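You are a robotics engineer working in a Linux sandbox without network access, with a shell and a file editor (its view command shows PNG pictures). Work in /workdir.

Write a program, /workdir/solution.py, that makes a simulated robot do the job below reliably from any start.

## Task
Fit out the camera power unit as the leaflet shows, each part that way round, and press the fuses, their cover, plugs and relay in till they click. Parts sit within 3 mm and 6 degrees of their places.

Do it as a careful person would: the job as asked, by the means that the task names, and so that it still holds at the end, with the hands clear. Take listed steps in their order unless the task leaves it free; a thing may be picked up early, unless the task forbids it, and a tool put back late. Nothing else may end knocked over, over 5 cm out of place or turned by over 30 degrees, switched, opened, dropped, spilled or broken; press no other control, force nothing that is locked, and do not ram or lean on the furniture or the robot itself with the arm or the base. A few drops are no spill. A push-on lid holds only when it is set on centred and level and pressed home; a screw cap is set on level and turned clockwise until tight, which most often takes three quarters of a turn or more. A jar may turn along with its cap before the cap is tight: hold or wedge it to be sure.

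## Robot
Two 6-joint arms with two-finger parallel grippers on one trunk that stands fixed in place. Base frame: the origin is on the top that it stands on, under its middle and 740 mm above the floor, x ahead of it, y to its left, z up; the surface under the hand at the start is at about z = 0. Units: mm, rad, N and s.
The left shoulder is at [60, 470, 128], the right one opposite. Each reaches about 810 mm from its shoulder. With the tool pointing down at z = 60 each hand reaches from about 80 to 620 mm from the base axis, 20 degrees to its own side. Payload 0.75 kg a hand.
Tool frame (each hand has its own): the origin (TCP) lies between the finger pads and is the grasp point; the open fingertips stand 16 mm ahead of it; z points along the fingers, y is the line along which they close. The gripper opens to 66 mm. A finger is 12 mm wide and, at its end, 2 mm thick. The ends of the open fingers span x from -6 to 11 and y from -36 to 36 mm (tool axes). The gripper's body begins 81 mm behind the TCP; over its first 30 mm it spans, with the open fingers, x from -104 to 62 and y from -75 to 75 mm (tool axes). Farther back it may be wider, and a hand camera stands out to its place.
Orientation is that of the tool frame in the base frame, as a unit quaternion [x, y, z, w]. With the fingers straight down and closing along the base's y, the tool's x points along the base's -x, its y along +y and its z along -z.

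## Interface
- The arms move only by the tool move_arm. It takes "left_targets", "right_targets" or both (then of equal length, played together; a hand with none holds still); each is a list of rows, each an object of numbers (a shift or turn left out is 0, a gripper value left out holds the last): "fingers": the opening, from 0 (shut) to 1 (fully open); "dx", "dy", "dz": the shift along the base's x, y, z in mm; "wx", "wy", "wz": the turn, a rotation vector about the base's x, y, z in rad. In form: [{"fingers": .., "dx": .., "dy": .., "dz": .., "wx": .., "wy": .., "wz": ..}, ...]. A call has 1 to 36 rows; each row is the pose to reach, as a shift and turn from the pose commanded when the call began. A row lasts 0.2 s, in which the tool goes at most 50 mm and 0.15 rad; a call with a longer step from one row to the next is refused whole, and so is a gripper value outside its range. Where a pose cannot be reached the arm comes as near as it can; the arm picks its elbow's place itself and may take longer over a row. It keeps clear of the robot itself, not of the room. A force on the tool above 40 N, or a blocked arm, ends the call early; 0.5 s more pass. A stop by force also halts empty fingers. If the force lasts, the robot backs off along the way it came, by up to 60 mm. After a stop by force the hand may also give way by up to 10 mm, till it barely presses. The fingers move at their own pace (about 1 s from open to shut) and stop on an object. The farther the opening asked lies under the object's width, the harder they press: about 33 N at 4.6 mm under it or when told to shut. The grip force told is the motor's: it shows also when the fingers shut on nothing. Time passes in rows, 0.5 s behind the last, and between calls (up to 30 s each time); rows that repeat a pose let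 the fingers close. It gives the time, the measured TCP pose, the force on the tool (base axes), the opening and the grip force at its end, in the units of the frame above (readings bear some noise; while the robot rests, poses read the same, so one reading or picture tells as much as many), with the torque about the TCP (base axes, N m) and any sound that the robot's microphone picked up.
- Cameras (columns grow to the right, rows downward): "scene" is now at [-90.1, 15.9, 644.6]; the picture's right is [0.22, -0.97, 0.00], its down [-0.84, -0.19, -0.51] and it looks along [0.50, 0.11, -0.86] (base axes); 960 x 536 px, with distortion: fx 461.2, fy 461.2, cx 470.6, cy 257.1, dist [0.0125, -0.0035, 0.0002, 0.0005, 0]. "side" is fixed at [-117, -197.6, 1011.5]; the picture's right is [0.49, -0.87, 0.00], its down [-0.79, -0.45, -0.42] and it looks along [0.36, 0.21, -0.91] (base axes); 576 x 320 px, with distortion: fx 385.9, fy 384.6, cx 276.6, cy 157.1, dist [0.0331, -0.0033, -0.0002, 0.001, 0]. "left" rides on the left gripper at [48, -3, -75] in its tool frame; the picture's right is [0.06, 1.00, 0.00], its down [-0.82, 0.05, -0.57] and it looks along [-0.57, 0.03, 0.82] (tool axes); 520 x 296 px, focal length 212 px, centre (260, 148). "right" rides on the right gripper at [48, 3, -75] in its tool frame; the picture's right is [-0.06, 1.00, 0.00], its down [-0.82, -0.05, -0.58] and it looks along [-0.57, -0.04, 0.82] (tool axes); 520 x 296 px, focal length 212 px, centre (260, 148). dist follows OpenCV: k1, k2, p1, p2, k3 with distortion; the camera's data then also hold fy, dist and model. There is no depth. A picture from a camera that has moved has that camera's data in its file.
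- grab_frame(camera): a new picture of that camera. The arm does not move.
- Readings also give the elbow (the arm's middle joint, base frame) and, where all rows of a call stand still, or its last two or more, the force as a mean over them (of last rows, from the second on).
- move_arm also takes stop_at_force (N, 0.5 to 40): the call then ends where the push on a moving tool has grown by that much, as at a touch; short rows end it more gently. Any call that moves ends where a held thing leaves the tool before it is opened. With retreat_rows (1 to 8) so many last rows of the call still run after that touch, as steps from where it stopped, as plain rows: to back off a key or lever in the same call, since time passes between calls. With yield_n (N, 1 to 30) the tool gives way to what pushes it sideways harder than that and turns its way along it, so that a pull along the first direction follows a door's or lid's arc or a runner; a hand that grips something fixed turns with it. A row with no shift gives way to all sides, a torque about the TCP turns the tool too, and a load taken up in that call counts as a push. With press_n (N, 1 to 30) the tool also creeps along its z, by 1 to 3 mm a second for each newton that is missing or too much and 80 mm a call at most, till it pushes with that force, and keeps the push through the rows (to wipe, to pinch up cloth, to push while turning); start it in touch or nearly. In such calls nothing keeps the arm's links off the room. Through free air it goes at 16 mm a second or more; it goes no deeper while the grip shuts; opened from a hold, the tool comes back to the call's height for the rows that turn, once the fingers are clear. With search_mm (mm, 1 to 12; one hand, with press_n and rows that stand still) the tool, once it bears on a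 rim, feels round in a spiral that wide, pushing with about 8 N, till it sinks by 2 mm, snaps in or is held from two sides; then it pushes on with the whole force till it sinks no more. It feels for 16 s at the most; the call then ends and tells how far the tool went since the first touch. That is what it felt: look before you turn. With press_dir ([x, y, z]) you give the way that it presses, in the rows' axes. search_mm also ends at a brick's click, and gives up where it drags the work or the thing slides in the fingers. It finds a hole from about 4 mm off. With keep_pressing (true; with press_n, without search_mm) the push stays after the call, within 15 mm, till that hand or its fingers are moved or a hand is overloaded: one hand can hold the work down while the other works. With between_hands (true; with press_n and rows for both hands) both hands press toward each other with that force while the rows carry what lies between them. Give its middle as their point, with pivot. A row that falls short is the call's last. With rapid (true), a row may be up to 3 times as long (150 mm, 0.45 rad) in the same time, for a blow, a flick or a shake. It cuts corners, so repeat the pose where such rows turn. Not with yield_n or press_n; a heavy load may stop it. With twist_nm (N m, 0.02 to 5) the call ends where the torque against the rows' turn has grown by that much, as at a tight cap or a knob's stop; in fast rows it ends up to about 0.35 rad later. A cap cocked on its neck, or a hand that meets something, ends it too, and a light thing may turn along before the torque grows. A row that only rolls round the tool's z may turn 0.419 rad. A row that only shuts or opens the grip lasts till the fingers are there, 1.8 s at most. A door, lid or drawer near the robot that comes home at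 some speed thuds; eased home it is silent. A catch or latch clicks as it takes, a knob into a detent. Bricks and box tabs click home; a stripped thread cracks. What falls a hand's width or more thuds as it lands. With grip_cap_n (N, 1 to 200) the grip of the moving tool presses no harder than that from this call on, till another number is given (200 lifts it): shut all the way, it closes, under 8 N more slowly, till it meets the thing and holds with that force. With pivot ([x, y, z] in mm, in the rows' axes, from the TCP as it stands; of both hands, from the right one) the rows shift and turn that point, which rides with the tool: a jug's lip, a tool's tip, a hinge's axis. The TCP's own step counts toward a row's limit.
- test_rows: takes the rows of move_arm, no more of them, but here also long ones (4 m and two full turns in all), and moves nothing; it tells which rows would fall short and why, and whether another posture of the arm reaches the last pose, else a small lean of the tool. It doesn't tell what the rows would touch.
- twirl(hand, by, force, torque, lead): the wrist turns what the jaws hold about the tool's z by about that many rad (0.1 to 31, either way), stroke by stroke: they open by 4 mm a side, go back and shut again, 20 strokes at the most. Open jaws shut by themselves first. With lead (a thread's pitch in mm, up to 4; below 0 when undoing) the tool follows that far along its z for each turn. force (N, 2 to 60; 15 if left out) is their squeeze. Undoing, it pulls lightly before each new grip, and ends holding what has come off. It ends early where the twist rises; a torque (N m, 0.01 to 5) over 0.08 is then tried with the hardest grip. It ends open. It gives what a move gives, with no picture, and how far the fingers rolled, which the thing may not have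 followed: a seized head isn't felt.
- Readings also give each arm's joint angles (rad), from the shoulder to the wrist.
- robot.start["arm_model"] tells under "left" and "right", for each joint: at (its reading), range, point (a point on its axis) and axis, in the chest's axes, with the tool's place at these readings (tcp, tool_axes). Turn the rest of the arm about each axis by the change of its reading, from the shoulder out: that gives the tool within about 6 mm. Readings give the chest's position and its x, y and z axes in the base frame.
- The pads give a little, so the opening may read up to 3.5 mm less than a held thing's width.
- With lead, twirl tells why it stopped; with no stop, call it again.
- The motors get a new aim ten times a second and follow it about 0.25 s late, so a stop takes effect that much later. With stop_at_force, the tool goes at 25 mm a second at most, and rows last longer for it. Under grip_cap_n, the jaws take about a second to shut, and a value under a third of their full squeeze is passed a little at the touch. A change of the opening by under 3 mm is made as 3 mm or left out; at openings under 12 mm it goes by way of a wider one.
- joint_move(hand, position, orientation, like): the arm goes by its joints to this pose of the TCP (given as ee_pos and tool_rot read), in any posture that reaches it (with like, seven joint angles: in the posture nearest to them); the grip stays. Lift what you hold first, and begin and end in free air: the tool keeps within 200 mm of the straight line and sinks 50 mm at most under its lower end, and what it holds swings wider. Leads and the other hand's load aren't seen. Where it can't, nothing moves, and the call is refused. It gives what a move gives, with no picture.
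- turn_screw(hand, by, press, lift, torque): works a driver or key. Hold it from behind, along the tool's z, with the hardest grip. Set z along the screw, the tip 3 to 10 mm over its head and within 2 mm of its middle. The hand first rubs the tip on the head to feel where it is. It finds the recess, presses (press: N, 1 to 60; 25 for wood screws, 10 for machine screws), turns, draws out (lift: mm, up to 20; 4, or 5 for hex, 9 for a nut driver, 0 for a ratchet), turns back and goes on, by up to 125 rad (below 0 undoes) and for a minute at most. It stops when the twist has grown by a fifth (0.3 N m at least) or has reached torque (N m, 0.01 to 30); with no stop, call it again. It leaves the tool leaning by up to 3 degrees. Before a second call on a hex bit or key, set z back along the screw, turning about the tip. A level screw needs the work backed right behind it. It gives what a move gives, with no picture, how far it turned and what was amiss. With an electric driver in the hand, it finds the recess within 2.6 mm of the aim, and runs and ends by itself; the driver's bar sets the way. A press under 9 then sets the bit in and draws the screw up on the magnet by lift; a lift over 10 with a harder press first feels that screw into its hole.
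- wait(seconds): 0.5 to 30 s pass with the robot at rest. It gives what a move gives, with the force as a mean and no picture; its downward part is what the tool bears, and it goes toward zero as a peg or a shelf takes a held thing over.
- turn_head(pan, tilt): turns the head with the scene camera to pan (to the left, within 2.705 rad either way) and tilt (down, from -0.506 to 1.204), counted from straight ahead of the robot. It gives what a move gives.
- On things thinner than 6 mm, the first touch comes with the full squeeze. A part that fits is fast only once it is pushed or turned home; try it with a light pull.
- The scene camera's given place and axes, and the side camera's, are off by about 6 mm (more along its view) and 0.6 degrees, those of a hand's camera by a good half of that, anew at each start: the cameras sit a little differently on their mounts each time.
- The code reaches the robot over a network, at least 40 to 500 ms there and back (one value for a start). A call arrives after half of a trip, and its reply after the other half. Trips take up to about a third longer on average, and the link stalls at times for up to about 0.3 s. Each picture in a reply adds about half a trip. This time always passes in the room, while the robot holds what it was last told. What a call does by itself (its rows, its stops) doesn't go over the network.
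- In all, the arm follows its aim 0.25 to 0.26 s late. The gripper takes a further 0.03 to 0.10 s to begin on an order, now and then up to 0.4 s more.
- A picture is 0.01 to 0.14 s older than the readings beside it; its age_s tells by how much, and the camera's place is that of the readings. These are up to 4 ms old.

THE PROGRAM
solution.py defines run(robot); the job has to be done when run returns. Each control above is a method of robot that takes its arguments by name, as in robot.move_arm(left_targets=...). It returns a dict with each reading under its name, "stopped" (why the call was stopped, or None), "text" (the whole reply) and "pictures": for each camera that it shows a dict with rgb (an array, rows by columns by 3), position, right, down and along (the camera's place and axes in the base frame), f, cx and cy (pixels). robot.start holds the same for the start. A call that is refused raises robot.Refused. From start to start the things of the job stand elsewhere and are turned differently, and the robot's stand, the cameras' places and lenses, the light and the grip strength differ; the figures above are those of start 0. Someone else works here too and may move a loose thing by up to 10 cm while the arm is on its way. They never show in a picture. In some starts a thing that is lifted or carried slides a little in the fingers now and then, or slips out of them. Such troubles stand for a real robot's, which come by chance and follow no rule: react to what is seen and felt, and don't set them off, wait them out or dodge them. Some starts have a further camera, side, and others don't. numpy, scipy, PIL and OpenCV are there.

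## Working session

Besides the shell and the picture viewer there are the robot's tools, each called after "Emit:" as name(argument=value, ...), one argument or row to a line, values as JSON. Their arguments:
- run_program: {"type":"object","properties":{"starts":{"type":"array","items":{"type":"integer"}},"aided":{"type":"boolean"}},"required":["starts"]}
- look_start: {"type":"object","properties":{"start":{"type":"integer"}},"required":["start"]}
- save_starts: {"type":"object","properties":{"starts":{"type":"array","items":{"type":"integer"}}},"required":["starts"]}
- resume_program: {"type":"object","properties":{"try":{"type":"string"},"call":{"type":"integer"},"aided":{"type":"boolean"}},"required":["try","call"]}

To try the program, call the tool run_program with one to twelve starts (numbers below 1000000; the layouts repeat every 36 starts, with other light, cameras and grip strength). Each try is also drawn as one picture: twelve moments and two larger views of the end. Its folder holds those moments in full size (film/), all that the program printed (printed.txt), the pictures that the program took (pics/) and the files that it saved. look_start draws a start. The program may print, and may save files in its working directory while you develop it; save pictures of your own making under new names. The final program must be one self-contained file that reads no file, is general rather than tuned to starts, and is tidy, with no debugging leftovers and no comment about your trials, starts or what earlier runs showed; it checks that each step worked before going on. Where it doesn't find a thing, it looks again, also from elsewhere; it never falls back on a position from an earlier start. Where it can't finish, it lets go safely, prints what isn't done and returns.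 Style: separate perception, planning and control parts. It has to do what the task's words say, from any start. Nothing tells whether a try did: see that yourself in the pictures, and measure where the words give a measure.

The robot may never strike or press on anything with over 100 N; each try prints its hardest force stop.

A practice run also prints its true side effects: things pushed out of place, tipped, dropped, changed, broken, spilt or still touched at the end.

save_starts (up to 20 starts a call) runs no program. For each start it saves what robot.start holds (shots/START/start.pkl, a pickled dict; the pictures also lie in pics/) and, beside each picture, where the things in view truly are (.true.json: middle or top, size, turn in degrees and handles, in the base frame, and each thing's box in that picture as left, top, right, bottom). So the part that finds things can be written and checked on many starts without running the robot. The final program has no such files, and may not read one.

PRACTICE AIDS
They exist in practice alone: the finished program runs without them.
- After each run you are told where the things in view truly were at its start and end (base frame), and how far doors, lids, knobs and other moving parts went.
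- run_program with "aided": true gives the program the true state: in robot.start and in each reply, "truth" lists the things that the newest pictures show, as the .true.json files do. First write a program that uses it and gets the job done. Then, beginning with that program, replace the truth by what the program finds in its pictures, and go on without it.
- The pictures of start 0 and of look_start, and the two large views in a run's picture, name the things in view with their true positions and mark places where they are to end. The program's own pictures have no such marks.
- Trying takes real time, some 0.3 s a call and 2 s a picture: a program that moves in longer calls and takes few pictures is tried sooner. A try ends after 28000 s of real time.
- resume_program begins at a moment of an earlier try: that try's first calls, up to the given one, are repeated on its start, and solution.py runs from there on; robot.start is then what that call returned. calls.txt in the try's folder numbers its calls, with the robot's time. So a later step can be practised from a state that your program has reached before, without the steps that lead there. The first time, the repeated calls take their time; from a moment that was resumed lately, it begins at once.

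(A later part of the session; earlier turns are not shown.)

```bash
cd /workdir && cat src/70_job.py
```

```text
# ======================================================================================
# The job
# ======================================================================================

ATTEMPTS = 8


class Job:
    """Takes the leaflet's steps in their order, and checks each before the next."""

    def __init__(self, robot):
        self.scene = Scene()
        self.cell = Cell(robot, self.scene)
        self.left, self.hold = self.cell.arms["left"], None

    def run(self):
        for parts in (self.scene.parts[:self.scene.parts.index(self.scene.cover)], self.scene.parts):
            for _ in range(3):
                if not all(part.done or self.attempt(self.fit, part) for part in parts):
                    return
                for part in self.scene.within_reach():
                    self.attempt(self.check, part)
                if all(part.done for part in parts):
                    break
            else:
                return

    def attempt(self, step, *arguments):
        for earlier in range(ATTEMPTS):
            try:
                if earlier:
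                    self.get_clear()
                    self.cell.survey()
                step(*arguments)
                return True
            except (Trouble, self.cell.robot.Refused) as trouble:
                trace("TROUBLE", trouble)  #dev
        return False

    def finish(self):
        self.get_clear()
        for side in self.cell.arms:
            self.attempt(self.cell.park, side)
        missing = [part.kind.name for part in self.scene.parts if not part.done]
        print("Not done: " + ", ".join(missing) if missing else "All parts are fitted.")

    def get_clear(self):
        """After trouble: lays down what is held, and takes the hands out of touch."""
        hold = self.hold
        if hold is not None:
            part = hold.part
            part.tumbled |= part.kind.thin
            with suppress(Trouble, self.cell.robot.Refused):
                if not self.hear(part) and hold.arm.set_gap(0) and hold.arm.gap > 2:
                    hold.arm.rise(max(5.0, 45 - hold.pose[2, 3]))
                    self.put(spare_place(self.cell.planners[hold.arm.side], part, hold.origin, hold.tool, hold.grip.width))
        if self.hold is not None:
            part.pose, part.tumbled = hold.pose, True
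            part.last_seen = part.centre
            part.seated = np.linalg.norm((part.centre - apply(self.scene.chassis.pose @ part.seat, part.shape.centre))[:2]) < 8
            trace("  lost", part.centre, part.seated)  #dev
            self.let_go()
        for arm in self.cell.arms.values():
            if arm.pose[2, 3] < 70:
                arm.rise(70 - arm.pose[2, 3])

    def fit(self, part):
        checkpoint("fit " + part.kind.name, self)  #dev
        if not part.seated:
            self.find(part)
            for _ in range(5):
                move = self.choose(part)
                if move is None:
                    break
                self.pick(part, move)
                if move.place is None:
                    self.insert()
                    break
                self.put(move.place)
            else:
                raise Trouble("it can't be brought into a hold that fits")
        self.secure(part)

    def check(self, part):
        checkpoint("check " + part.kind.name, self)  #dev
        if part.seated:
            self.secure(part)

    # Finding

    def find(self, part):
        """Gets a rough pose of the part: from the head, else by going over the table with the hands."""
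        self.cell.survey()
        if self.scene.chassis.pose is None:
            raise Trouble("the chassis is not in sight")
        self.cell.calibrate("left")
        for place in self.hiding_places(part) if part.pose is None else ():
            side = "left" if place[1] > -80 else "right"
            self.cell.calibrate(side)
            try:
                picture = self.cell.view(side, place, 230)
            except Trouble:
                continue
            keep("search " + part.kind.name, picture)  #dev
            self.scene.seek(part, picture)
            if part.pose is not None:
                return self.scene.note_clutter()
        if part.pose is None:
            self.scene.missed.clear()
            part.tumbled = True
            raise Trouble("it is nowhere to be seen")

    def hiding_places(self, part):
        places = [] if part.last_seen is None else [part.last_seen]
        places += [thing.centre for thing in self.scene.clutter if thing.shape.size.max() < 160]
        places += [thing.centre for thing in self.scene.stand()] + [self.scene.chassis.centre]
        rows = [(x, y, 0) for row, y in enumerate(range(540, -400, -170)) for x in (110, 280, 450)[::(-1) ** row]]
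        return [np.r_[place[:2], 10.0] for place in places + rows]

    def choose(self, part):
        """Measures the part with the hand that is to take it, and plans that move; None if it turns out to be in its seat."""
        side = "left" if part.centre[1] > -40 or any(self.handling(part).picks("left")) else "right"
        self.locate(side, part)
        for seat in seats_of(part, np.eye(4)):
            off = step_between(self.scene.chassis.pose @ seat, part.pose)
            if np.linalg.norm(off[:2]) < 2.5 and off[2] < part.kind.rim - 2 and np.linalg.norm(off[3:]) < 10 * DEG:
                part.seat, part.seated = seat, True
                return None
        move = self.handling(part).next_move(["left", "right"])
        if move is not None and move.side != side:
            self.locate(move.side, part)
            move = self.handling(part).next_move([move.side])
        if move is None:
            raise Trouble("there is no way to take it")
        return move

    def handling(self, part):
        return Handling(self.cell.planners, part, self.scene.chassis.pose)

    def locate(self, side, part):
        """Measures a part's pose from two sides, and from a third where its two ends are hard to tell apart."""
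        self.cell.calibrate(side)
        kind, centre, pictures = part.kind, part.centre, []
        part.last_seen = centre
        while len(pictures) < 3:
            pictures.append(self.cell.view(side, centre, 145 if kind.small else 205, pictures, [part]))
            if len(pictures) > 1:
                score, lead, fit = recognise(pictures, part)
                tint = np.mean([colour_match(picture, kind, fit.pose) for picture in pictures])
                trace("located", kind.name, side, "score", score, "lead", lead, "tint", tint, fit.share, fit.count, apply(fit.pose, part.shape.centre), fit.pose[2, :3], "was", centre)  #dev
                if lead > 0.1 or (score > 0.5 and lead > 0.04):
                    break
        for picture in pictures: keep("look " + kind.name, picture, [(kind.name, fit.pose)])  #dev
        if score < (0.4 if kind.small else 0.25) or fit.share < 0.45 or tint < 0.03:
            self.scene.missed.append((kind, centre))
            part.tumbled |= sum(other is kind for other, _ in self.scene.missed) > 1
            raise Trouble("it is not where it seemed to be")
        part.pose, part.doubt = fit.pose, 0.0
        self.scene.sight_neighbours(pictures, part)

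    # Taking and laying down

    def pick(self, part, move):
        arm, grip, shape = self.cell.arms[move.side], move.grip, part.kind.fine
        trace("pick", part.kind.name, move.side, "cost", move.cost, "gap", move.gap, "depth", grip.depth, "width", grip.width, (part.pose @ grip.pose)[:3, 2], "staged" if move.place is not None else "")  #dev
        self.cell.travel(move.side, shift(z=grip.depth + 14) @ part.pose @ grip.pose, move.gap)
        picture = arm.look()
        fit = fit_closely(picture, shape, part.pose, [1.5, 1.5, 0.3], 0.015, picture.pose[:3, :3])
        trace("  above", fit.share, step_between(part.pose, fit.pose) * D, "ev", evidence(picture, shape, fit.pose))  #dev
        keep("above " + part.kind.name, picture, [(part.kind.name, fit.pose)])  #dev
        if evidence(picture, shape, fit.pose) < 0.3:
            raise Trouble("it is no longer there")
        part.pose, goal = fit.pose, fit.pose @ grip.pose
        part.failed_picks.append(goal)
        for height in (grip.depth + 3, 2.5, -0.7, -1.2, -2.0):
            if not arm.move(shift(z=height) @ goal, 6, free=height > 0):
                raise Trouble("the hand met something on its way down")
            if height < 0 and step_between(goal, arm.pose)[2] < 0.2 * grip.depth:
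                break
        off = step_between(np.eye(4), inverse(goal) @ arm.pose)
        trace("  down", height, step_between(goal, arm.pose) * D, arm.force)  #dev
        if step_between(goal, arm.pose)[2] > 0.7 * grip.depth:
            raise Trouble("the fingers do not get down beside it")
        grasp = grip.pose @ shift(off[0], 0, off[2]) @ turn(1, off[4])
        self.hold = hold = Hold(arm, part, grip, part.pose, grasp, grasp)
        arm.set_gap(0)
        trace("  shut", arm.gap, step_between(goal, arm.pose) * D)  #dev
        if not hold.firm():
            self.let_go()
            raise Trouble("the fingers did not shut on it as they should")
        part.failed_picks.pop()
        arm.move(shift(z=22) @ goal, 6)
        self.hear(part)
        part.seated = part.clicked = False
        self.regard(1.0)
        hold.grasp = hold.tool

    def regard(self, doubt):
        """Looks at the held part and notes how it sits in the fingers; gives the picture."""
        hold = self.hold
        if not hold.firm():
            raise Trouble("it has slipped out")
        picture = hold.arm.look(hold.grip.width + 2.5)
        downs = np.unique([[0, 0, -1], (-hold.pose[:3, :3] @ hold.origin[2, :3]).round(1)], axis=0)
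        slides = [down * length for down in downs for length in np.arange(3, hold.grip.depth + 5, 2.5)]
        score, hold.part.pose = fit_held(picture, hold.arm.pose, hold.part.kind.fine, hold.grasp, doubt, slides)
        hold.tool = inverse(hold.part.pose) @ hold.arm.pose
        slid = np.linalg.norm(apply(inverse(hold.tool) - inverse(hold.grasp), hold.part.shape.centre)) > 3.5
        hold.loose |= score < (0.25 if not slid else 1.0 if hold.part.kind.small else 0.45)
        trace("  held", hold.arm.gap, "SLID" if slid else "LOOSE" if hold.loose else "", step_between(inverse(hold.grasp), inverse(hold.tool)) * D, "ev", score)  #dev
        keep("held " + hold.part.kind.name, picture, [(hold.part.kind.name, hold.part.pose)], tool=hold.arm.pose, gap=hold.arm.gap, grasp=hold.grasp, doubt=doubt, chassis=self.scene.chassis.pose)  #dev
        if slid:
            hold.grasp = hold.tool
        return picture

    def put(self, place):
        hold = self.hold
        self.cell.travel(hold.arm.side, shift(z=14) @ place @ hold.tool, None, hold)
        self.regard(0.7)
        for height in (3, -0.7):
            hold.arm.move(shift(z=height) @ place @ hold.tool, 5, free=height > 0)
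        hold.part.pose = place
        self.let_go()

    def let_go(self):
        hold, self.hold = self.hold, None
        top = apply(hold.pose, hold.part.shape.corners)[:, 2].max()
        hold.arm.set_gap(min(FULL_GAP, max(hold.arm.gap, hold.grip.width) + 9))
        hold.arm.rise(max(0.0, top - apply(hold.arm.pose, TIP_CORNERS)[:, 2].min()) + 18, 6)

    # Fitting

    def insert(self):
        """Sets the held part into its seat, and lets it go once it is caught there."""
        hold, arm, chassis = self.hold, self.left, self.scene.chassis
        part, kind = hold.part, hold.part.kind
        way = best_seat(self.cell.planners["left"], part, chassis.pose, hold.tool, hold.grip.width)[0]
        if way is None:
            raise Trouble("held like this, it does not go into its seat")
        part.seat = seats_of(part, np.eye(4))[way]

        def goal(height):
            return shift(z=height) @ chassis.pose @ part.seat @ hold.tool

        def aim_anew():
            if not self.scene.sight_chassis(self.regard(0.5)):
                raise Trouble("the chassis is not where it was")
            trace("  off seat", off() * D, arm.force, truth_note(self, part))  #dev

        def off():
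            return step_between(goal(0), arm.pose)

        def caught():
            return off()[2] < kind.rim if self.hear(part) else -6 < off()[2] < kind.catch and np.linalg.norm(off()[:2]) < 3

        def hover(height):
            if not arm.move(goal(kind.rim + height), 4) or off()[2] > kind.rim + height + 6:
                raise Trouble("something is in its way")

        def lower():
            for height in (3, 2, 1, 0.5):
                hover(height)
                if np.linalg.norm(off()[:2]) < 0.6 or off()[2] > kind.rim + height + 3:
                    break
            trace("  lined up", height, off() * D)  #dev
            for height in np.arange(kind.rim - 2, kind.entry - (0.5 if kind.thin else 3), -2.5):
                if not arm.move(goal(height), 3, free=False) or off()[2] > height + 3.5:
                    break
            trace("  lowered", height, off() * D, arm.force)  #dev
            if not kind.thin and not caught() and off()[2] < kind.rim + 4:
                arm.feel_in(10 if kind.clicks else 6)
            if kind.clicks and not self.hear(part) and off()[2] < kind.rim - 1.5:
                self.bear_down(part, goal(0), 16, -1 if kind.thin else -3, 1.6 if kind.thin else 4.0)

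        self.cell.travel("left", goal(kind.rim + 14), None, hold)
        checkpoint("insert " + kind.name, self)  #dev
        for step in (lambda: hover(6), lower, lambda: arm.rise(kind.rim + 12 - off()[2], 4)) * 4:
            aim_anew()
            if caught():
                arm.push(arm.pose, 3)
                part.seated = True
                return self.let_go()
            if hold.loose:
                raise Trouble("it has moved in the fingers")
            step()
        raise Trouble("it does not find its way into its seat")

    def hear(self, part):
        """Whether the part at hand has clicked in. After a pop no part is trusted to be fast."""
        while self.left.sounds:
            sound = self.left.sounds.pop(0)
            for other in self.scene.within_reach() if sound == "pop" else ():
                other.clicked = False
            part.clicked |= sound == "snap"
        return part.clicked

    def bear_down(self, part, goal, most, lowest, aside):
        """Pushes harder and harder, up to this force, till the part clicks or the tool gets this far under or off its goal."""
        arm, clicked, lean = self.left, self.hear(part), np.zeros(2)
        off = step_between(goal, arm.pose)
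        for force in range(6, most + 1, 5):
            going = arm.push(shift(*lean, max(0.0, off[2])) @ goal, force)
            off = step_between(goal, arm.pose)
            trace("  push", force, off * D, arm.force, lean)  #dev
            astray = off[2] < lowest or (force > 6 and np.linalg.norm(off[:2]) > aside)
            if astray or not going or np.linalg.norm(arm.force) > 32 or self.hear(part) > clicked:
                break
            lean = np.clip(lean - 0.5 * off[:2], -3, 3)

    def inspect(self, part):
        """Measures a part in the chassis; gives its step from its seat, or None if it doesn't show there."""
        picture = self.left.look()
        if not self.scene.sight_chassis(picture):
            raise Trouble("the chassis is not where it was")
        seat, shape = self.scene.chassis.pose @ part.seat, part.kind.fine
        picture = picture.without([other for other in self.scene.within_reach() if hides(other, part, picture)])
        poses = [fit_closely(picture, shape, shift(z=height) @ seat, [1, 1, 3], 0.03).pose for height in (0, 3, 6, 9)]
        scores = [evidence(picture, shape, pose) for pose in poses]
        part.pose = poses[int(np.argmax(scores))]
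        if part.kind.thin and not self.hear(part):
            part.pose = fit_rocked(picture, shape, seat, part.pose)
        trace("  inspect", part.kind.name, step_between(seat, part.pose) * D, "ev", (100 * np.array(scores)).astype(int), truth_note(self, part))  #dev
        keep("inspect " + part.kind.name, picture, [(part.kind.name, part.pose), ("chassis", self.scene.chassis.pose)])  #dev
        trusted = self.hear(part) or not part.kind.small or clearness(picture, shape, part.pose) > 0.7
        return step_between(seat, part.pose) if trusted and evidence(picture, shape, part.pose) > 0.35 else None

    def secure(self, part):
        """Checks a part that was let go in its seat, and presses it till it is fast; takes it out again if it won't be.

        Its height is taken from a picture and, after a press, from where the fingertips met it.
        """
        seat, kind, felt = self.scene.chassis.pose @ part.seat, part.kind, np.inf
        tool, gap = pressing_tool(self.cell.planners["left"], part, seat, self.left.q)
        self.cell.travel("left", shift(z=26 if kind.clicks else 45) @ seat @ tool, FULL_GAP)
        for presses in range(4):
            off, clicked = self.inspect(part), self.hear(part)
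            if (off is None) + (felt < -3.5) + (not clicked) > 1:
                part.seated, part.clicked, part.done, part.last_seen = False, False, False, part.centre
                raise Trouble("it is not in its seat")
            low, tilt = off is not None and off[2] < 2.8, 0.0 if clicked else np.linalg.norm(off[3:5])
            if clicked:
                home = felt < 1.8 or (low and (presses or part.done))
            else:
                home = low if not kind.clicks else presses > 1 and felt < 1.0 and np.linalg.norm(off[:2]) < 2 and tilt < 5 * DEG
            if home:
                part.clicked, part.done = kind.clicks, True
                return
            if not kind.clicks or tilt > 11 * DEG or presses > 1 + clicked:
                break
            felt = self.press(part, tool, gap, 0.0 if off is None else max(0.0, off[2]), 11 if clicked and presses < 2 else 26)
        part.done = False
        self.refit(part)

    def press(self, part, tool, gap, above, force):
        """Presses on a part's top with the fingertips; gives how far above its seat they found it."""
        arm, goal = self.left, self.scene.chassis.pose @ part.seat @ tool
        arm.move(shift(z=above + 12) @ goal, 6)
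        arm.set_gap(gap)
        for height in (above + 6, above + 2, above):
            arm.move(shift(z=height) @ goal, 4, free=height > above)
        self.bear_down(part, goal, force, -4, 4.0)
        felt = step_between(goal, arm.pose)[2]
        arm.rise(26 - felt, 6)
        arm.set_gap(FULL_GAP)
        return felt

    def refit(self, part):
        """Lifts a part that sits badly, and sets it in once more."""
        move = self.handling(part).fitting_move()
        if move is not None:
            self.pick(part, move)
            self.insert()
        raise Trouble("it did not sit right")


def hides(other, part, picture):
    """Whether one part stands between the camera and another."""
    eye = picture.pose[:3, 3]
    rays = (apply(part.pose, part.shape.corners) - eye) @ other.pose[:3, :3]
    return other is not part and (other.shape.cast(apply(inverse(other.pose), eye), rays)[0] < 1).any()


def run(robot):
    robot = Counted(robot)  #dev
    job = Job(robot)
    job = resumed(job)  #dev
    try:
        job.run()
    finally:
        job.finish()
        judge(robot)  #dev
```

```bash
cd /workdir && cat src/60_control.py src/50_planning.py
```

```text
# ======================================================================================
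# Control
# ======================================================================================

class Trouble(Exception):
    """A step that did not work out."""


class NoWay(Trouble):
    """A move that was not begun, as no way was found for it."""


class Friction:
    """Each joint trails its command: it rests `sag` past it, less `play` in the way that it last moved."""

    DRIFT = np.array([0.0015, 0.006, 0.004, 0.003, 0.003, 0.002])
    NOISE = np.array([0.001, 0.0015, 0.0018, 0.003, 0.0025, 0.003])

    def __init__(self):
        self.state = np.c_[np.zeros(6), [0.003, 0.018, 0.008, 0.004, 0.005, 0.004]]
        self.doubt = np.array([np.diag([size, size / 2]) ** 2 for size in self.DRIFT])

    @property
    def play(self):
        return self.state[:, 1]

    def sag(self, q):
        usual = np.array([0, -0.005, 0.006, 0, 0.001, 0]) + [0, 0.0032, 0, 0.022, 0.005, 0] * Kinematics.weight_torques(q)
        return usual + self.state[:, 0]

    def command(self, q, ways):
        return q - self.sag(q) + ways * self.play

    def forget(self, amount):
        self.doubt += np.array([np.diag([size, size / 5]) ** 2 for size in self.DRIFT * min(amount + 0.25, 1.5)])

    def learn(self, q, command, ways):
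        misses = np.clip(command - self.command(q, ways), -0.03, 0.03)
        for joint in np.flatnonzero(ways):
            slope = np.array([1.0, -ways[joint]])
            gain = self.doubt[joint] @ slope / (slope @ self.doubt[joint] @ slope + self.NOISE[joint] ** 2)
            self.state[joint] -= gain * misses[joint]
            self.doubt[joint] -= np.outer(gain, slope @ self.doubt[joint])
        self.state[:, 1] = np.clip(self.play, 0.001, 0.03)


class Arm:
    """Moves one arm by its true pose, with the joints' friction made up for."""

    def __init__(self, robot, side):
        self.robot, self.side = robot, side
        self.kinematics, self.friction = Kinematics(side), Friction()
        self.sounds = []
        self.note(robot.start)
        self.kinematics.note_camera(self.read_pose, robot.start["pictures"][side]["position"])
        self.aim, self.sure = self.read_pose, False

    def note(self, reply):
        trace_text(reply)  #dev
        self.reply = reply
        self.read_pose = make_pose(reply[f"{self.side}_ee_pos"], Rotation.from_quat(reply[f"{self.side}_tool_rot"]).as_matrix())
        self.q = self.kinematics.read_joints(self.read_pose)
        self.gap = reply[f"{self.side}_finger_gap"]
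        self.force = np.array(reply[f"{self.side}_wrist_force"])
        self.listen(reply)

    def listen(self, reply):
        for line in reply.get("text", "").splitlines():
            if line.startswith("heard"):
                self.sounds += line.replace(",", " ").split()[1:]

    @property
    def pose(self):
        return self.kinematics.true_pose(self.q)

    def look(self, gap=None):
        """A picture from the hand, placed where the camera truly is, with the fingers hidden."""
        reply = self.robot.grab_frame(camera=self.side)
        self.listen(reply)
        picture = Picture.develop(reply["pictures"][self.side])
        self.q = self.kinematics.read_joints(picture.pose @ inverse(self.kinematics.read_mount))
        picture.pose = self.pose @ self.kinematics.mount
        picture.hidden = finger_mask(picture, self.kinematics.mount, gap or self.gap)
        return picture

    def settle(self):
        """Gives the arm an absolute aim in free air, so that the aim is known again."""
        aim = self.kinematics.read_pose(self.friction.command(self.q, 0))
        try:
            self.note(self.robot.joint_move(hand=self.side, position=aim[:3, 3].tolist(),
                                            orientation=Rotation.from_matrix(aim[:3, :3]).as_quat().tolist()))
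        except self.robot.Refused as refusal:
            trace("REFUSED", refusal)  #dev
            return
        self.aim, self.sure = aim, not self.reply["stopped"]

    def send(self, poses, gap=None, **options):
        """Plays aims as rows; False where the arm was stopped or fell short."""
        aims = [self.aim]
        for pose in poses:
            start, step = aims[-1], step_between(aims[-1], pose)
            parts = int(max(np.linalg.norm(step[:3]) / 48, np.linalg.norm(step[3:]) / 0.145)) + 1
            aims += [moved(start, step * (part + 1) / parts) for part in range(parts)]
        aims = aims[1:]
        while aims:
            rows = []
            while aims and len(rows) < 36 and np.linalg.norm((step := step_between(self.aim, aims[0]))[3:]) < 2.8:
                last = aims.pop(0)
                rows.append(dict(zip(("dx", "dy", "dz", "wx", "wy", "wz"), step.round(5).tolist())))
                if gap is not None:
                    rows[-1]["fingers"] = float(np.clip(gap / FULL_GAP, 0, 1))
            self.note(self.robot.move_arm(**{f"{self.side}_targets": rows}, **options))
            self.aim = last
            if self.reply["stopped"] or "out of reach" in self.reply["text"]:
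                self.aim, self.sure = self.read_pose, False
                return False
        return True

    def follow(self, path, gap=None, free=True):
        """Goes through the joint readings, a row each; a move through free air tells more about the friction."""
        anchor, ways, commands = self.q.copy(), np.zeros(6), []
        for q in path:
            moving = abs(q - anchor) > 0.001
            ways[moving], anchor[moving] = np.sign(q - anchor)[moving], q[moving]
            commands.append(self.friction.command(q, ways))
        self.friction.forget(abs(path[-1] - self.q).max())
        done = self.send([self.kinematics.read_pose(command) for command in commands + commands[-1:]], gap)
        if done and free and self.sure:
            self.friction.learn(self.q, commands[-1], ways)
        return done

    def move(self, goal, speed=12.0, **options):
        """A short straight move; speed is per row."""
        path = straight_path(self.kinematics, self.pose, goal, speed)
        return path is not None and self.follow(path, **options)

    def push(self, pose, force):
        """Bears down with the fingertips, with about this force once the tool has come to the pose."""
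        q = self.kinematics.true_joints(pose)
        torques = -force * self.kinematics.push_slopes(q, TIP)[2] / 1000
        aim = self.kinematics.read_pose(self.friction.command(q, np.clip(torques / 0.5, -1, 1)) + torques / STIFFNESS)
        return self.send([moved(self.aim, step_between(self.aim, aim) * share) for share in (0.5, 1, 1, 1)])

    def feel_in(self, force):
        """Feels round in a small spiral, with the held part on a rim, till the part sinks."""
        self.send([self.aim] * 2, press_n=force, search_mm=4, press_dir=[0, 0, -1])
        self.aim, self.sure = self.read_pose, False
        trace("  felt in", self.pose[:3, 3], self.force)  #dev
        self.settle()
        trace("  settled", self.pose[:3, 3], self.force)  #dev

    def set_gap(self, gap):
        return self.send([self.aim], gap)

    def rise(self, height, speed=8.0):
        """Goes straight up, out of touch with anything."""
        goal = shift(z=height) @ self.pose
        for _ in range(3):
            self.move(goal, speed, free=False)
            if not self.sure:
                self.settle()
            if self.pose[2, 3] > goal[2, 3] - 5:
                break


@dataclass
class Hold:
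    """A part in a hand. `grasp` is the tool's pose in the part's frame as it was taken, and `tool` as last seen."""
    arm: Arm
    part: Part
    grip: Grip
    origin: np.ndarray
    grasp: np.ndarray
    tool: np.ndarray
    loose: bool = False

    @property
    def pose(self):
        return self.arm.pose @ inverse(self.tool)

    def firm(self):
        return abs(self.arm.gap + 1.5 - self.grip.width) < 3.5


class Cell:
    """Both arms, moved among what is known of the table. One works while the other waits at its side."""

    def __init__(self, robot, scene):
        self.robot, self.scene = robot, scene
        self.arms = {side: Arm(robot, side) for side in ("left", "right")}
        self.planners = {side: Planner(arm.kinematics, scene) for side, arm in self.arms.items()}
        self.calibrated, self.parked, self.ways_back = set(), set(), {}

    def travel(self, side, pose, gap=None, hold=None):
        self.park("right" if side == "left" else "left")
        self.parked.discard(side)
        self._go(self.arms[side], pose, gap, hold)

    def park(self, side):
        if side not in self.parked:
            self._go(self.arms[side], shift(300, 470 if side == "left" else -470, 250) @ DOWN, FULL_GAP)
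            self.parked.add(side)

    def _go(self, arm, pose, gap, hold=None):
        balls, skip, speed = hand_balls(max(arm.gap, gap or 0)), [], 34.0
        if hold is not None:
            balls, skip, speed = np.vstack([balls, load_balls(hold.part.shape, hold.tool)]), [hold.part], 24.0
        if not arm.sure:
            arm.settle()
        planner, back = self.planners[arm.side], self.ways_back.get(arm.side, [])
        retreat = back if back and abs(back[0] - arm.q).max() < 0.1 and planner.clearance(back, balls, skip).min() > 0 else []
        for first in ([], retreat) if retreat else ([],):
            for margin in (12.0, 5.0) if arm.side in self.calibrated else (28.0, 14.0):
                path = planner.route(first[-1] if first else arm.q, pose, balls, margin, speed, skip)
                if path is not None:
                    self.ways_back[arm.side] = path[::-1] + [first[-1] if first else arm.q]
                    if not arm.follow(first + path, gap):
                        raise Trouble("the arm was stopped on its way")
                    return
        raise NoWay("the arm has no free way")

    def survey(self, pan=0.1):
        """Takes a picture of the whole table from the head, with both arms out of the way."""
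        for side in self.arms:
            self.park(side)
        self.robot.turn_head(pan=pan, tilt=0.98)
        self.scene.update(Picture.develop(self.robot.grab_frame(camera="scene")["pictures"]["scene"]))

    def view(self, side, point, distance, earlier=(), skip=()):
        """A picture of a point from the hand, if possible from another side than the earlier pictures."""
        views = [view for farther in (0, 35) for view in self.planners[side].views(point, distance + farther, skip=skip)]
        views = views or self.planners[side].views(point, distance + 70, (-25, 0, 25, 45), 8.0, skip)
        for view in ranked(views, self.arms[side].q, [unit(picture.pose[:3, 3] - point) for picture in earlier])[:4]:
            with suppress(NoWay):
                self.travel(side, view.pose, FULL_GAP)
                return self.arms[side].look()
        raise Trouble("the hand's camera can't get a view")

    def calibrate(self, side):
        """Learns where a hand truly is, from pictures of the chassis; the left hand's findings set the frame."""
        if side in self.calibrated:
            return
        arm, chassis = self.arms[side], self.scene.chassis.pose
        views = [view for target in apply(chassis, [[-40, 60, 15], [-40, -60, 15], [30, 0, 15]]) for distance in (165, 230)
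                 for view in self.planners[side].views(target, distance, (-25, 0, 25, 45), 24) if view.blocked > -4]
        shots = []
        for view in spread_views(views, arm.q, 10):
            with suppress(NoWay):
                self.travel(side, view.pose, FULL_GAP)
                picture = arm.look()
                shots.append((arm.q, picture))
        found = shots and calibrate(arm.kinematics, shots, arm.gap, chassis, self.scene.seated())
        if not shots or found is None or np.linalg.norm((found - chassis)[:3, 3]) > 40:
            arm.kinematics.errors = Kinematics.USUAL_ERRORS
            for q, picture in shots: keep("cal " + side, picture, [("chassis", found)], q=q)  #dev
            raise Trouble("the hand's camera does not find the chassis")
        trace("calibrated", side, step_between(chassis, found))  #dev
        if side == "left":
            self.scene.anchor(found)
        else:
            arm.kinematics.move_foot(chassis @ inverse(found))
        self.calibrated.add(side)


# ======================================================================================
# Planning
# ======================================================================================

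FINGER_SECTIONS = np.array([[0.0, -2.6, 9.4, 1.8], [3.4, -2.6, 9.4, 2.0], [36.0, -14.5, 15.3, 17.6],
                            [52.0, -20.0, 22.0, 24.0], [71.0, -27.0, 30.0, 36.0], [97.0, -27.0, 30.0, 42.0]])
TIP_CORNERS = np.array([[-2.6, 0.0, 16.0], [9.4, 0.0, 16.0]])
TIP = TIP_CORNERS.mean(0)


def finger_balls():
    """Balls (x, y, z, radius) that cover a finger, with y counted from its pad."""
    balls = []
    for back in (0, 3, 6, 9.5, 14, 19, 25, 33, 43, 55, 68, 83):
        low, high, thick = (np.interp(back, FINGER_SECTIONS[:, 0], column) for column in FINGER_SECTIONS.T[1:])
        balls += [(x, y, 16 - back, 0.06 * back) for x in np.linspace(low, high, 3) for y in (0, thick)]
    return np.array(balls)


def housing_balls():
    balls = [(0, 0, z, 38) for z in (-135, -165, -200)]
    for low, high in (((-22, -75, -111), (22, 75, -81)), ((-104, -21, -135), (-60, 21, -92)), ((26, -18, -100), (62, 18, -66))):
        axes = [np.linspace(start, end, int((end - start) / 19) + 2) for start, end in zip(low, high)]
        balls += [(*point, 4) for point in np.stack(np.meshgrid(*axes), -1).reshape(-1, 3)]
    return np.array(balls)


FINGER_BALLS, HOUSING_BALLS = finger_balls(), housing_balls()


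def hand_balls(gap):
    fingers = FINGER_BALLS + [0, gap / 2, 0, 0]
    return np.vstack([fingers, fingers * [1, -1, 1, 1], HOUSING_BALLS])


def load_balls(shape, grip):
    """Balls that cover a held part, in the tool's frame."""
    axes = [np.linspace(low, high, int((high - low) / 14) + 2) for low, high in shape.bounds.T]
    points = apply(inverse(grip), np.stack(np.meshgrid(*axes), -1).reshape(-1, 3))
    return np.c_[points, np.ones(len(points))]


def clearances(things, points, radii):
    """How far each ball keeps off the things, up to 30 mm."""
    least = np.full(len(points), 30.0)
    low, high = points.min(0) - 80, points.max(0) + 80
    for thing in things:
        corners = apply(thing.pose, thing.shape.corners)
        if np.all(corners.max(0) > low) and np.all(corners.min(0) < high):
            local, bounds = apply(inverse(thing.pose), points), thing.shape.bounds
            near = np.flatnonzero(np.maximum(bounds[0] - local, local - bounds[1]).max(1) - radii < 30 + thing.doubt)
            least[near] = np.minimum(least[near], thing.shape.distances(local[near]) - radii[near] - thing.doubt)
    return least


def strain(q):
    """A cost of a posture: it grows toward the joints' limits and a straight wrist or elbow, and is infinite beyond."""
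    if q is None or q[4] < 0.25 or q[2] < 0.72 or np.any(abs(q - JOINT_LIMITS.mean(1)) > np.ptp(JOINT_LIMITS, axis=1) / 2 - 0.05):
        return np.inf
    return 3 * max(0, 0.7 - q[4]) + 2 * max(0, 1.0 - q[2]) + 2 * max(0, q[2] - 2.6) + 2 * np.maximum(0, abs(q[[0, 5]]) - (2.1, 2.7)).sum()


def straight_path(kinematics, start, end, speed):
    """The joint readings along a straight move that starts and ends slowly; None where the arm can't follow."""
    step = step_between(start, end)
    rows = int(1.5 * max(np.linalg.norm(step[:3]), 300 * np.linalg.norm(step[3:])) / speed) + 1
    path = [kinematics.true_joints(moved(start, step * share)) for share in eased(rows)]
    if any(q is None for q in path) or (rows > 1 and abs(np.diff(path, axis=0)).max() > 0.6):
        return None
    return path


class Planner:
    """Finds postures and ways for one arm among the things on the table."""

    def __init__(self, kinematics, scene):
        self.kinematics, self.scene = kinematics, scene

    def clearance(self, path, balls, skip=()):
        """For each posture, how far the arm and these balls on its tool keep off the things, the table and itself.

        The robot keeps clear of its post by its own readings, so there the hand is also counted where it is read.
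        """
        things = self.scene.things(skip)
        points, own = [], []
        for q in path:
            frames = self.kinematics.frames(q)
            shoulder, elbow, wrist = frames[1][:3, 3], frames[2][:3, 3], frames[3][:3, 3]
            hand = apply(self.kinematics.true_pose(q), balls[:, :3])
            bend = apply(frames[1], UPPER_ARM * [0, 0, 1])
            points.append(np.vstack([hand, np.linspace(elbow, wrist, 7), np.linspace(bend, shoulder, 6)[:3]]))
            upper_arm = np.linspace(elbow, shoulder, 8)[2:]
            own.append(min((np.linalg.norm(hand[:, None] - upper_arm, axis=2).min(1) - balls[:, 3]).min() - 48,
                           clearances(self.scene.fixtures[:1], apply(frames[-1], balls[:, :3]), balls[:, 3]).min() - 2))
        points, radii = np.vstack(points), np.tile(np.r_[balls[:, 3], 45, np.full(6, 34), 45, 38, 34], len(path))
        least = np.minimum(clearances(things, points, radii), np.where(radii < 0.7, points[:, 2] + 4, points[:, 2] - radii))
        return np.minimum(least.reshape(len(path), -1).min(1), own)

    def posture(self, pose):
        q = self.kinematics.true_joints(pose)
        return q if strain(q) < np.inf else None

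    def room_at(self, poses, gap, skip=()):
        """The least clearance of the hand at these poses; minus infinity where one is out of reach."""
        path = [self.posture(pose) for pose in poses]
        return -np.inf if any(q is None for q in path) else self.clearance(path, hand_balls(gap), skip).min()

    def _swing(self, start, end, speed):
        """From joints to joints, without sinking under the heights at the ends."""
        ends = self.kinematics.true_pose(start), self.kinematics.true_pose(end)
        rows = int(1.5 * max(np.linalg.norm(ends[1][:3, 3] - ends[0][:3, 3]), 300 * abs(end - start).max()) / speed) + 1
        path = []
        for share in eased(rows):
            q = start + (end - start) * share
            pose = self.kinematics.true_pose(q)
            level = self.posture(shift(z=ends[0][2, 3] * (1 - share) + ends[1][2, 3] * share - pose[2, 3]) @ pose)
            path.append(q if level is None or abs(level - q).max() > 0.5 else level)
        return path

    def _ways(self, start, goal, speed):
        ends = self.kinematics.true_pose(start), self.kinematics.true_pose(goal)
        middle = (start + goal) / 2
        vias = [np.r_[middle[0] + aside, shoulder, elbow, 0, 1.5, middle[5]]
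                for aside in (0, -0.35, 0.35) for shoulder, elbow in ((-0.1, 1.7), (-0.2, 1.3), (0.2, 1.1))]
        for via in [None] + vias:
            for height in (0, 50, 70, 90, 115, 150, 200, 260):
                tops = [shift(z=max(0, height - pose[2, 3])) @ pose for pose in ends]
                up = straight_path(self.kinematics, ends[0], tops[0], 0.7 * speed)
                down = straight_path(self.kinematics, tops[1], ends[1], 0.6 * speed)
                over = self.posture(tops[1])
                if up is not None and down is not None and over is not None:
                    stops = [up[-1], over] if via is None else [up[-1], via, over]
                    yield up + [q for pair in zip(stops, stops[1:]) for q in self._swing(*pair, speed)] + down

    def route(self, start, pose, balls, margin, speed, skip=()):
        """The lowest way to a pose that keeps the margin, but for near its ends; None if there is none."""
        goal = self.posture(pose)
        if goal is None:
            return None
        at_ends = self.clearance([start, goal], balls, skip)
        for path in self._ways(start, goal, speed):
            fine = [q for before, after in zip([start] + path, path) for q in ((before + after) / 2, after)]
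            tips = np.array([self.kinematics.true_pose(q)[:3, 3] for q in [start] + fine])
            gone = np.cumsum(np.linalg.norm(np.diff(tips, axis=0), axis=1))
            needed = np.minimum(np.minimum(at_ends[0] + 0.1 * gone, at_ends[1] + 0.1 * (gone[-1] - gone)) - 1.5, margin)
            if all(np.all(self.clearance(fine[first::4], balls, skip) >= needed[first::4]) for first in range(min(4, len(fine)))):
                return path
        return None

    def views(self, point, distance, tilts=(-10, 0, 15), margin=14.0, skip=()):
        """Poses from which the camera sees a point past the fingers, with their joint readings."""
        mount = self.kinematics.mount
        sight = mount[:3, 3] + mount[:3, :3] @ unit(np.array([0, -0.08, 1.0])) * distance
        things, found = self.scene.things(skip), []
        for yaw in np.arange(12) * 30 * DEG:
            for tilt in tilts:
                pose = shift(*point) @ turn(2, yaw) @ turn(1, tilt * DEG) @ DOWN @ shift(*-sight)
                q = self.posture(pose)
                if q is not None and self.clearance([q], hand_balls(FULL_GAP))[0] > margin:
                    ray = np.linspace(point, apply(pose, mount[:3, 3]), 16)[1:]
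                    found.append(View(pose, q, unit(ray[-1] - point), min(0, clearances(things, ray, np.full(15, 8.0)).min())))
        return found


@dataclass
class View:
    pose: np.ndarray
    q: np.ndarray
    toward: np.ndarray
    blocked: float


def ranked(views, q, earlier=()):
    """First the views with nothing in the way, near the present posture and from another side than the earlier ones."""
    def cost(view):
        alike = max((view.toward @ toward for toward in earlier), default=0.0)
        return strain(view.q) - 0.3 * view.blocked + 0.4 * abs(view.q - q).max() + 12 * max(0, alike - 0.72)
    return sorted(views, key=cost)


def spread_views(views, q, count):
    """So many views that differ most in their joints, in an order that keeps the ways short."""
    if not views:
        return []
    weights = np.array([3.0, 2.5, 2.5, 1.0, 1.3, 0.6])
    chosen = [min(views, key=lambda view: abs(view.q - q).max())]
    while len(chosen) < min(count, len(views)):
        chosen.append(max(views, key=lambda view: min(np.linalg.norm((view.q - other.q) * weights) for other in chosen)
                          - strain(view.q)))
    order = [chosen.pop(0)]
    while chosen:
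        order.append(chosen.pop(int(np.argmin([abs(view.q - order[-1].q).max() for view in chosen]))))
    return order
```

```bash
cd /workdir && cat src/52_grips.py src/48_scene.py
```

```text
@dataclass(eq=False)
class Grip:
    """A way to hold a part: the tool's pose in the part's frame, and the width between the pads.

    A steeply leaning grip lets the hand turn the part by a right angle; `up` is the part's axis that can then point up.
    """
    pose: np.ndarray
    width: float
    depth: float
    cost: float
    up: tuple


def upward(pose):
    """The axis of a thing that points up most nearly."""
    axis = int(abs(pose[2, :3]).argmax())
    return tuple(np.eye(3)[axis] * np.sign(pose[2, axis]))


def laid(shape, up):
    """The pose over the origin in which a thing rests with this axis up."""
    return resting(shape, make_pose(rotation=Rotation.align_vectors([[0, 0, 1]], [up])[0].as_matrix()))


def turns_to_stand(kind, up):
    """How often a part that lies this way up must be turned to stand upright."""
    if up[2]:
        return 0 if up[2] > 0 else 2
    return 1 if kind.shape.size[1 if up[0] else 0] < WIDEST else 2


def leaning_tool(tilt, forward, level):
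    """The tool over the origin, leaning about y, with the lower corner of its fingertips at this level."""
    tool = turn(1, tilt * DEG) @ DOWN
    corners = apply(tool, TIP_CORNERS)
    lowest = corners[corners[:, 2].argmin()]
    return shift(forward - (lowest[0] if tilt < -40 else corners[:, 0].mean()), 0, level - lowest[2]) @ tool


def grips_on(kind, up):
    """The ways to hold a part that lies this way up, the cheapest first."""
    low, high = kind.shape.low[0], kind.shape.high[0]
    centre = (low + high) / 2 if kind.small else kind.shape.centre
    grips = []
    for across in (axis for axis in range(3) if not up[axis] and kind.shape.size[axis] < WIDEST):
        width = kind.shape.size[across]
        for closing in (np.eye(3)[across], -np.eye(3)[across]):
            along = np.cross(closing, up)
            length, height = abs(along) @ (high - low), np.abs(up) @ (high - low)
            frame = make_pose(np.where(closing, kind.shape.centre, centre), np.c_[along, closing, up])
            full = min(kind.grip_depth, height - 0.3)
            for share, cost in ((1.0, 0.0), (0.65, 2.0)):
                depth, cost = share * full, cost + (0.0 if across == 1 else 1.0 if across == 0 else 2.0 + 20 / height)
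                for tilt in (0, -15, 15, -30, 30, 40):
                    tool = leaning_tool(tilt, -0.5 * depth * np.tan(tilt * DEG), height / 2 - depth)
                    grips.append(Grip(frame @ tool, width, depth, cost + abs(tilt) / 25, up))
                depth, inset = (depth, 0.2 * full) if kind.small else (share * min(height / 2 + 8, 45), min(length / 2, 45))
                for tilt in (-50, -44) if turns_to_stand(kind, -along) < turns_to_stand(kind, up) else ():
                    tool = leaning_tool(tilt, inset - length / 2, height / 2 - depth)
                    grips.append(Grip(frame @ tool, width, depth, cost + 0.1 * (tilt + 50), tuple(-along)))
    return sorted(grips, key=lambda grip: grip.cost)


def opening_for(planner, part, pose, grip):
    """The widest useful opening with which the hand comes down over the part unhindered, and its clearance."""
    tool = pose @ grip.pose
    best = (-np.inf, 0.0)
    for slack in (7.0, 4.0, 2.5):
        gap = min(grip.width + 2 * slack, FULL_GAP)
        room = planner.room_at([tool, shift(z=grip.depth + 8) @ tool], gap, [part])
        best = max(best, (min(room, 1.5), gap))
        if room > 1.5 or room < -6:
            break
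    return best[::-1]


def seats_of(part, chassis):
    return [chassis @ part.seat @ turn(2, 2 * np.pi * way / part.kind.ways_round) for way in range(part.kind.ways_round)]


def best_seat(planner, part, chassis, held, width):
    """Which way round a part held like this goes into its seat best, and the cost of that.

    A thin part is rocked where the arm gives way across it under the push.
    """
    options = []
    for way, seat in enumerate(seats_of(part, chassis)):
        tool = seat @ held
        poses = [shift(z=height) @ tool for height in (part.kind.entry, part.kind.rim + 20)]
        room = planner.room_at(poses, min(width + 8, FULL_GAP), [part])
        if room > -0.5:
            q = planner.posture(poses[0])
            slopes = planner.kinematics.push_slopes(q, TIP)
            give = abs(seat[:3, 0] @ slopes @ (slopes[2] / STIFFNESS)) / 1000
            options.append((strain(q) + max(0, 1 - room / 2) + 7 * give * part.kind.thin, way))
    return min(options, default=(np.inf, None))[::-1]


def free_spots(things, part, chassis):
    """Places on the table with room round them; the roomy ones near the chassis and between the arms come first."""
    spots = np.mgrid[120:441:20, -220:421:20, 5:6].reshape(3, -1).T.astype(float)
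    room = clearances(things, spots, np.full(len(spots), np.linalg.norm(part.shape.size) / 2 + 18))
    costs = np.linalg.norm(spots - (chassis[:3, 3] + [-60, -90, 0]), axis=1) - 6 * room
    return spots[room > 0][np.argsort(costs[room > 0])] * [1, 1, 0]


def places_at(spot, shape, up):
    flat = laid(shape, up)
    return [shift(*spot) @ turn(2, yaw * DEG) @ flat for yaw in range(0, 360, 30)]


def spare_place(planner, part, origin, held, width):
    """Where to lay a held part down again, the same side up as at its origin."""
    for spot in free_spots(planner.scene.things([part]), part, planner.scene.chassis.pose):
        places = places_at(spot, part.shape, upward(origin))
        for place in sorted(places, key=lambda place: strain(planner.posture(place @ held)))[:3]:
            if planner.room_at([shift(z=4) @ place @ held], min(width + 12, FULL_GAP), [part]) > 3:
                return place
    return origin


@dataclass
class Move:
    """One handling of a part: into its seat, or, where it has a place, onto the table."""
    side: str
    grip: Grip
    gap: float
    cost: float
    place: np.ndarray = None


class Handling:
    """Plans the next move of one part. The left hand fits; either hand may first lay the part down where that is easy."""

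    def __init__(self, planners, part, chassis):
        self.planners, self.part, self.chassis = planners, part, chassis
        self.known_prospects = {}

    def pick(self, side, pose, grip):
        """The move that begins with this grip on the part at this pose, or None."""
        planner = self.planners[side]
        q = planner.posture(pose @ grip.pose)
        gap, room = (0.0, -np.inf) if q is None else opening_for(planner, self.part, pose, grip)
        if room < -2.5:
            return None
        failures = sum(np.linalg.norm(step_between(tool, pose @ grip.pose) * [1, 1, 1, 60, 60, 60]) < 12 for tool in self.part.failed_picks)
        return Move(side, grip, gap, grip.cost + strain(q) + 2 * (1.5 - room) + max(0, 14 + grip.width - gap) / 8 + 3 * failures)

    def picks(self, side):
        grips = grips_on(self.part.kind, upward(self.part.pose))
        return filter(None, (self.pick(side, self.part.pose, grip) for grip in grips))

    def fits(self, grip, up):
        """Whether a grip leads into the seat; a large part must be seen standing first."""
        return grip.up[2] > 0 and (self.part.kind.small or up[2] > 0)

    def prospects(self, up):
        """The left hand's grips on the part when it lies this way up, each with the cost of what must follow."""
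        def afterwards(grip):
            turns = turns_to_stand(self.part.kind, grip.up)
            seat = best_seat(self.planners["left"], self.part, self.chassis, grip.pose, grip.width) if self.fits(grip, up) else None
            return seat[1] if seat and seat[0] is not None else 8 + 6 * turns + 6 * (grip.up == up)

        if up not in self.known_prospects:
            prospects = [(afterwards(grip), grip) for grip in grips_on(self.part.kind, up)]
            self.known_prospects[up] = sorted(prospects, key=lambda prospect: prospect[0] + prospect[1].cost)
        return self.known_prospects[up]

    def onward(self, pose, most=np.inf, dearest_sequel=np.inf):
        """The left hand's cheapest move from a pose, with all that must follow counted in; None if it costs over `most`."""
        best = None
        for afterwards, grip in self.prospects(upward(pose)):
            if afterwards + grip.cost >= most:
                break
            move = self.pick("left", pose, grip) if afterwards < dearest_sequel else None
            if move is not None and move.cost + afterwards < most:
                best, move.cost = move, move.cost + afterwards
                most = move.cost
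        return best

    def fitting_move(self):
        return self.onward(self.part.pose, dearest_sequel=8)

    def staging_move(self, sides, most):
        """A move that lays the part down elsewhere or another way up, and costs less than `most` with all that follows."""
        part, options, best = self.part, [], None
        for move in (move for side in sides for move in self.picks(side) if move.grip.cost < 8):
            for up in {upward(part.pose), move.grip.up} - ({(0, 0, 1)} if part.kind.thin else set()):
                afterwards, grip = self.prospects(up)[0]
                cost = move.cost + (part.kind.small and up != upward(part.pose))
                options.append((cost + afterwards + grip.cost, cost, move, up))
        options = sorted(options, key=lambda option: option[0])[:8]
        for rank, spot in enumerate(free_spots(self.planners["left"].scene.things([part]), part, self.chassis)):
            for least, cost, move, up in options:
                planner = self.planners[move.side]
                for place in places_at(spot, part.shape, up) if least < most else ():
                    here = cost + strain(planner.posture(place @ move.grip.pose)) + 0.01 * rank
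                    onward = self.onward(place, most - here) if here < most else None
                    if onward is not None and opening_for(planner, part, place, move.grip)[1] >= 1.5:
                        best = Move(move.side, move.grip, move.gap, here + onward.cost, place)
                        most = best.cost
            if not options or most - options[0][0] < 1.0 + 0.05 * rank:
                break
        return best

    def next_move(self, sides):
        """The part's next handling by one of these hands: straight into its seat if that is easy, else by way of the table."""
        direct = self.fitting_move() if "left" in sides else None
        if direct is not None and direct.cost < 2.5:
            return direct
        return self.staging_move(sides, np.inf if direct is None else direct.cost - 1.2) or direct


def pressing_tool(planner, part, seat, q):
    """The tool's pose in the part's frame, and its opening, with both fingertips side by side on the part's top."""
    lengthwise = turn(2, 0.0 if part.shape.size[1] >= part.shape.size[0] else np.pi / 2)
    gap = min(0.45 * part.shape.size[:2].max(), 50.0)

    def cost(tool):
        joints = planner.posture(seat @ tool)
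        if joints is None:
            return np.inf
        return strain(joints) + 0.2 * abs(joints - q).max() + max(0, 3 - planner.room_at([seat @ tool], gap, [part]))

    return min((shift(z=part.shape.size[2]) @ lengthwise @ turn(2, yaw) @ DOWN @ shift(*-TIP) for yaw in (0, np.pi)), key=cost), gap


class Scene:
    """What is known of the table."""

    def __init__(self):
        self.parts, self.chassis, self.fixtures = parts_in_order(), Thing(CHASSIS), fixtures()
        self.cover = next(part for part in self.parts if part.kind.name == "fuse cover")
        self.scenery, self.clutter, self.missed = [], [], []
        self.camera_step, self.picture, self.last_overview, self.first_tones = np.eye(4), None, None, None

    def things(self, skip=()):
        everything = self.fixtures + [self.chassis] + self.scenery + self.parts + self.clutter
        return [thing for thing in everything if thing.pose is not None and thing not in skip]

    def seated(self):
        return [part for part in self.parts if part.seated]

    def within_reach(self):
        """The seated parts, but for the fuses once their cover is on."""
        return [part for part in self.seated() if not (self.cover.seated and part.kind.thin)]

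    def stand(self):
        return [thing for thing in self.scenery if thing.shape is STAND]

    def place_chassis(self, pose):
        for part in self.seated():
            part.pose = pose @ inverse(self.chassis.pose) @ part.pose
        self.chassis.pose = pose

    def anchor(self, chassis):
        """Sets the head's camera right by the chassis' true pose, and reads its last picture again."""
        self.camera_step = camera_step(self.picture, self.chassis.pose, chassis)
        self.chassis.pose, self.first_tones = chassis, None
        self.update(self.picture)

    def overview(self, picture):
        """The picture spread over the table, without the robot's post and feet but with vivid things in front of them."""
        chroma = np.linalg.norm(picture.colours[..., 1:], axis=2)
        vivid = cv2.dilate((chroma > 25 + 0.4 * picture.colours[..., 0]).astype("u1"), np.ones((5, 5))) > 0
        hidden = picture.hidden | (picture.mask_of(self.fixtures) & ~vivid)
        return Overview(Picture(picture.colours, picture.focal, picture.centre, picture.pose, hidden))

    def open_cells(self, overview, skip=()):
        """The cells where a loose part may show."""
        known = [thing for thing in self.things(skip) if thing not in self.fixtures + self.clutter + self.stand()]
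        return ~overview.covered(known, 1) & (GROUND[..., 1] > -430) & (GROUND[..., 0] < 640)

    def update(self, picture):
        """Takes in a picture from the head."""
        picture.pose = self.camera_step @ picture.pose
        self.picture = picture
        self.last_overview = overview = self.overview(picture)
        keep("survey", picture)  #dev
        self._follow_chassis(overview)
        self.scenery = find_boards(overview) + find_leaflet(picture) + find_wall(overview)
        self.first_tones = overview.tone if self.first_tones is None else self.first_tones
        changed = grown(np.linalg.norm(blurred(overview.tone - self.first_tones, 3.0), axis=2) > 0.15, 6)
        loose = [part for part in self.parts if not part.seated]
        allowed = self.open_cells(overview, loose) | (changed & self.open_cells(overview, loose + [self.chassis]))
        found = find_parts(overview, loose, allowed, changed, self.missed, 0.3)
        for part in loose:
            part.pose, part.doubt = found.get(part), 2.0
        self.note_clutter()

    def note_clutter(self):
        self.clutter = find_clutter(self.last_overview, self.things(self.clutter))

    def seek(self, part, picture):
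        """Looks for a part in a picture from the hand."""
        overview = self.overview(picture)
        allowed = self.open_cells(overview, [self.chassis])
        part.pose = find_parts(overview, [part], allowed, allowed, self.missed, 0.5 if part.kind.small else 0.42).get(part)

    def _follow_chassis(self, overview):
        if self.chassis.pose is not None:
            fit = fit_edges([overview.picture.without(self.seated())], CHASSIS, self.chassis.pose, LEVEL, (3, 2, 2))
            trace("  chassis from the head", fit.share, fit.count, step_between(self.chassis.pose, fit.pose) * D)  #dev
            if fit.share > 0.6:
                return self.place_chassis(fit.pose)
        found = find_chassis(overview)
        if found is not None:
            self.place_chassis(found)

    def sight_chassis(self, picture):
        """Measures the chassis in a picture from the hand; False if it doesn't show where it was thought to be."""
        picture = picture.without([part for part in self.parts if part.pose is not None])
        fit = fit_edges([picture], CHASSIS, self.chassis.pose, belief(4, 0.01), (6, 4, 3, 2, 2))
        if fit.share < 0.6:
            fit = fit_edges([picture], CHASSIS, slide_edges(picture, CHASSIS, self.chassis.pose, 30), belief(6, 0.03), (8, 6, 4, 3, 2, 2))
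        trace("    chassis", fit.share, fit.count, step_between(self.chassis.pose, fit.pose) * D)  #dev
        if fit.share >= 0.6:
            self.place_chassis(fit.pose)
        return fit.share >= 0.6

    def sight_neighbours(self, pictures, part):
        """Measures the stand and the chassis anew where the part lies close to them."""
        others = [other for other in self.parts if other.pose is not None]
        for thing in self.stand() + [self.chassis]:
            if thing.shape.distances(apply(inverse(thing.pose), [part.centre]))[0] < part.shape.size.max() / 2 + 30:
                fit = fit_edges([picture.without(others) for picture in pictures], thing.shape, thing.pose, belief(3, 0.01),
                                (7, 5, 3, 2, 2))
                trace("    neighbour", fit.share, fit.count, step_between(thing.pose, fit.pose) * D)  #dev
                if fit.share > 0.6 and thing is self.chassis:
                    self.place_chassis(fit.pose)
                elif fit.share > 0.6:
                    thing.pose, thing.doubt = fit.pose, 0.0
```

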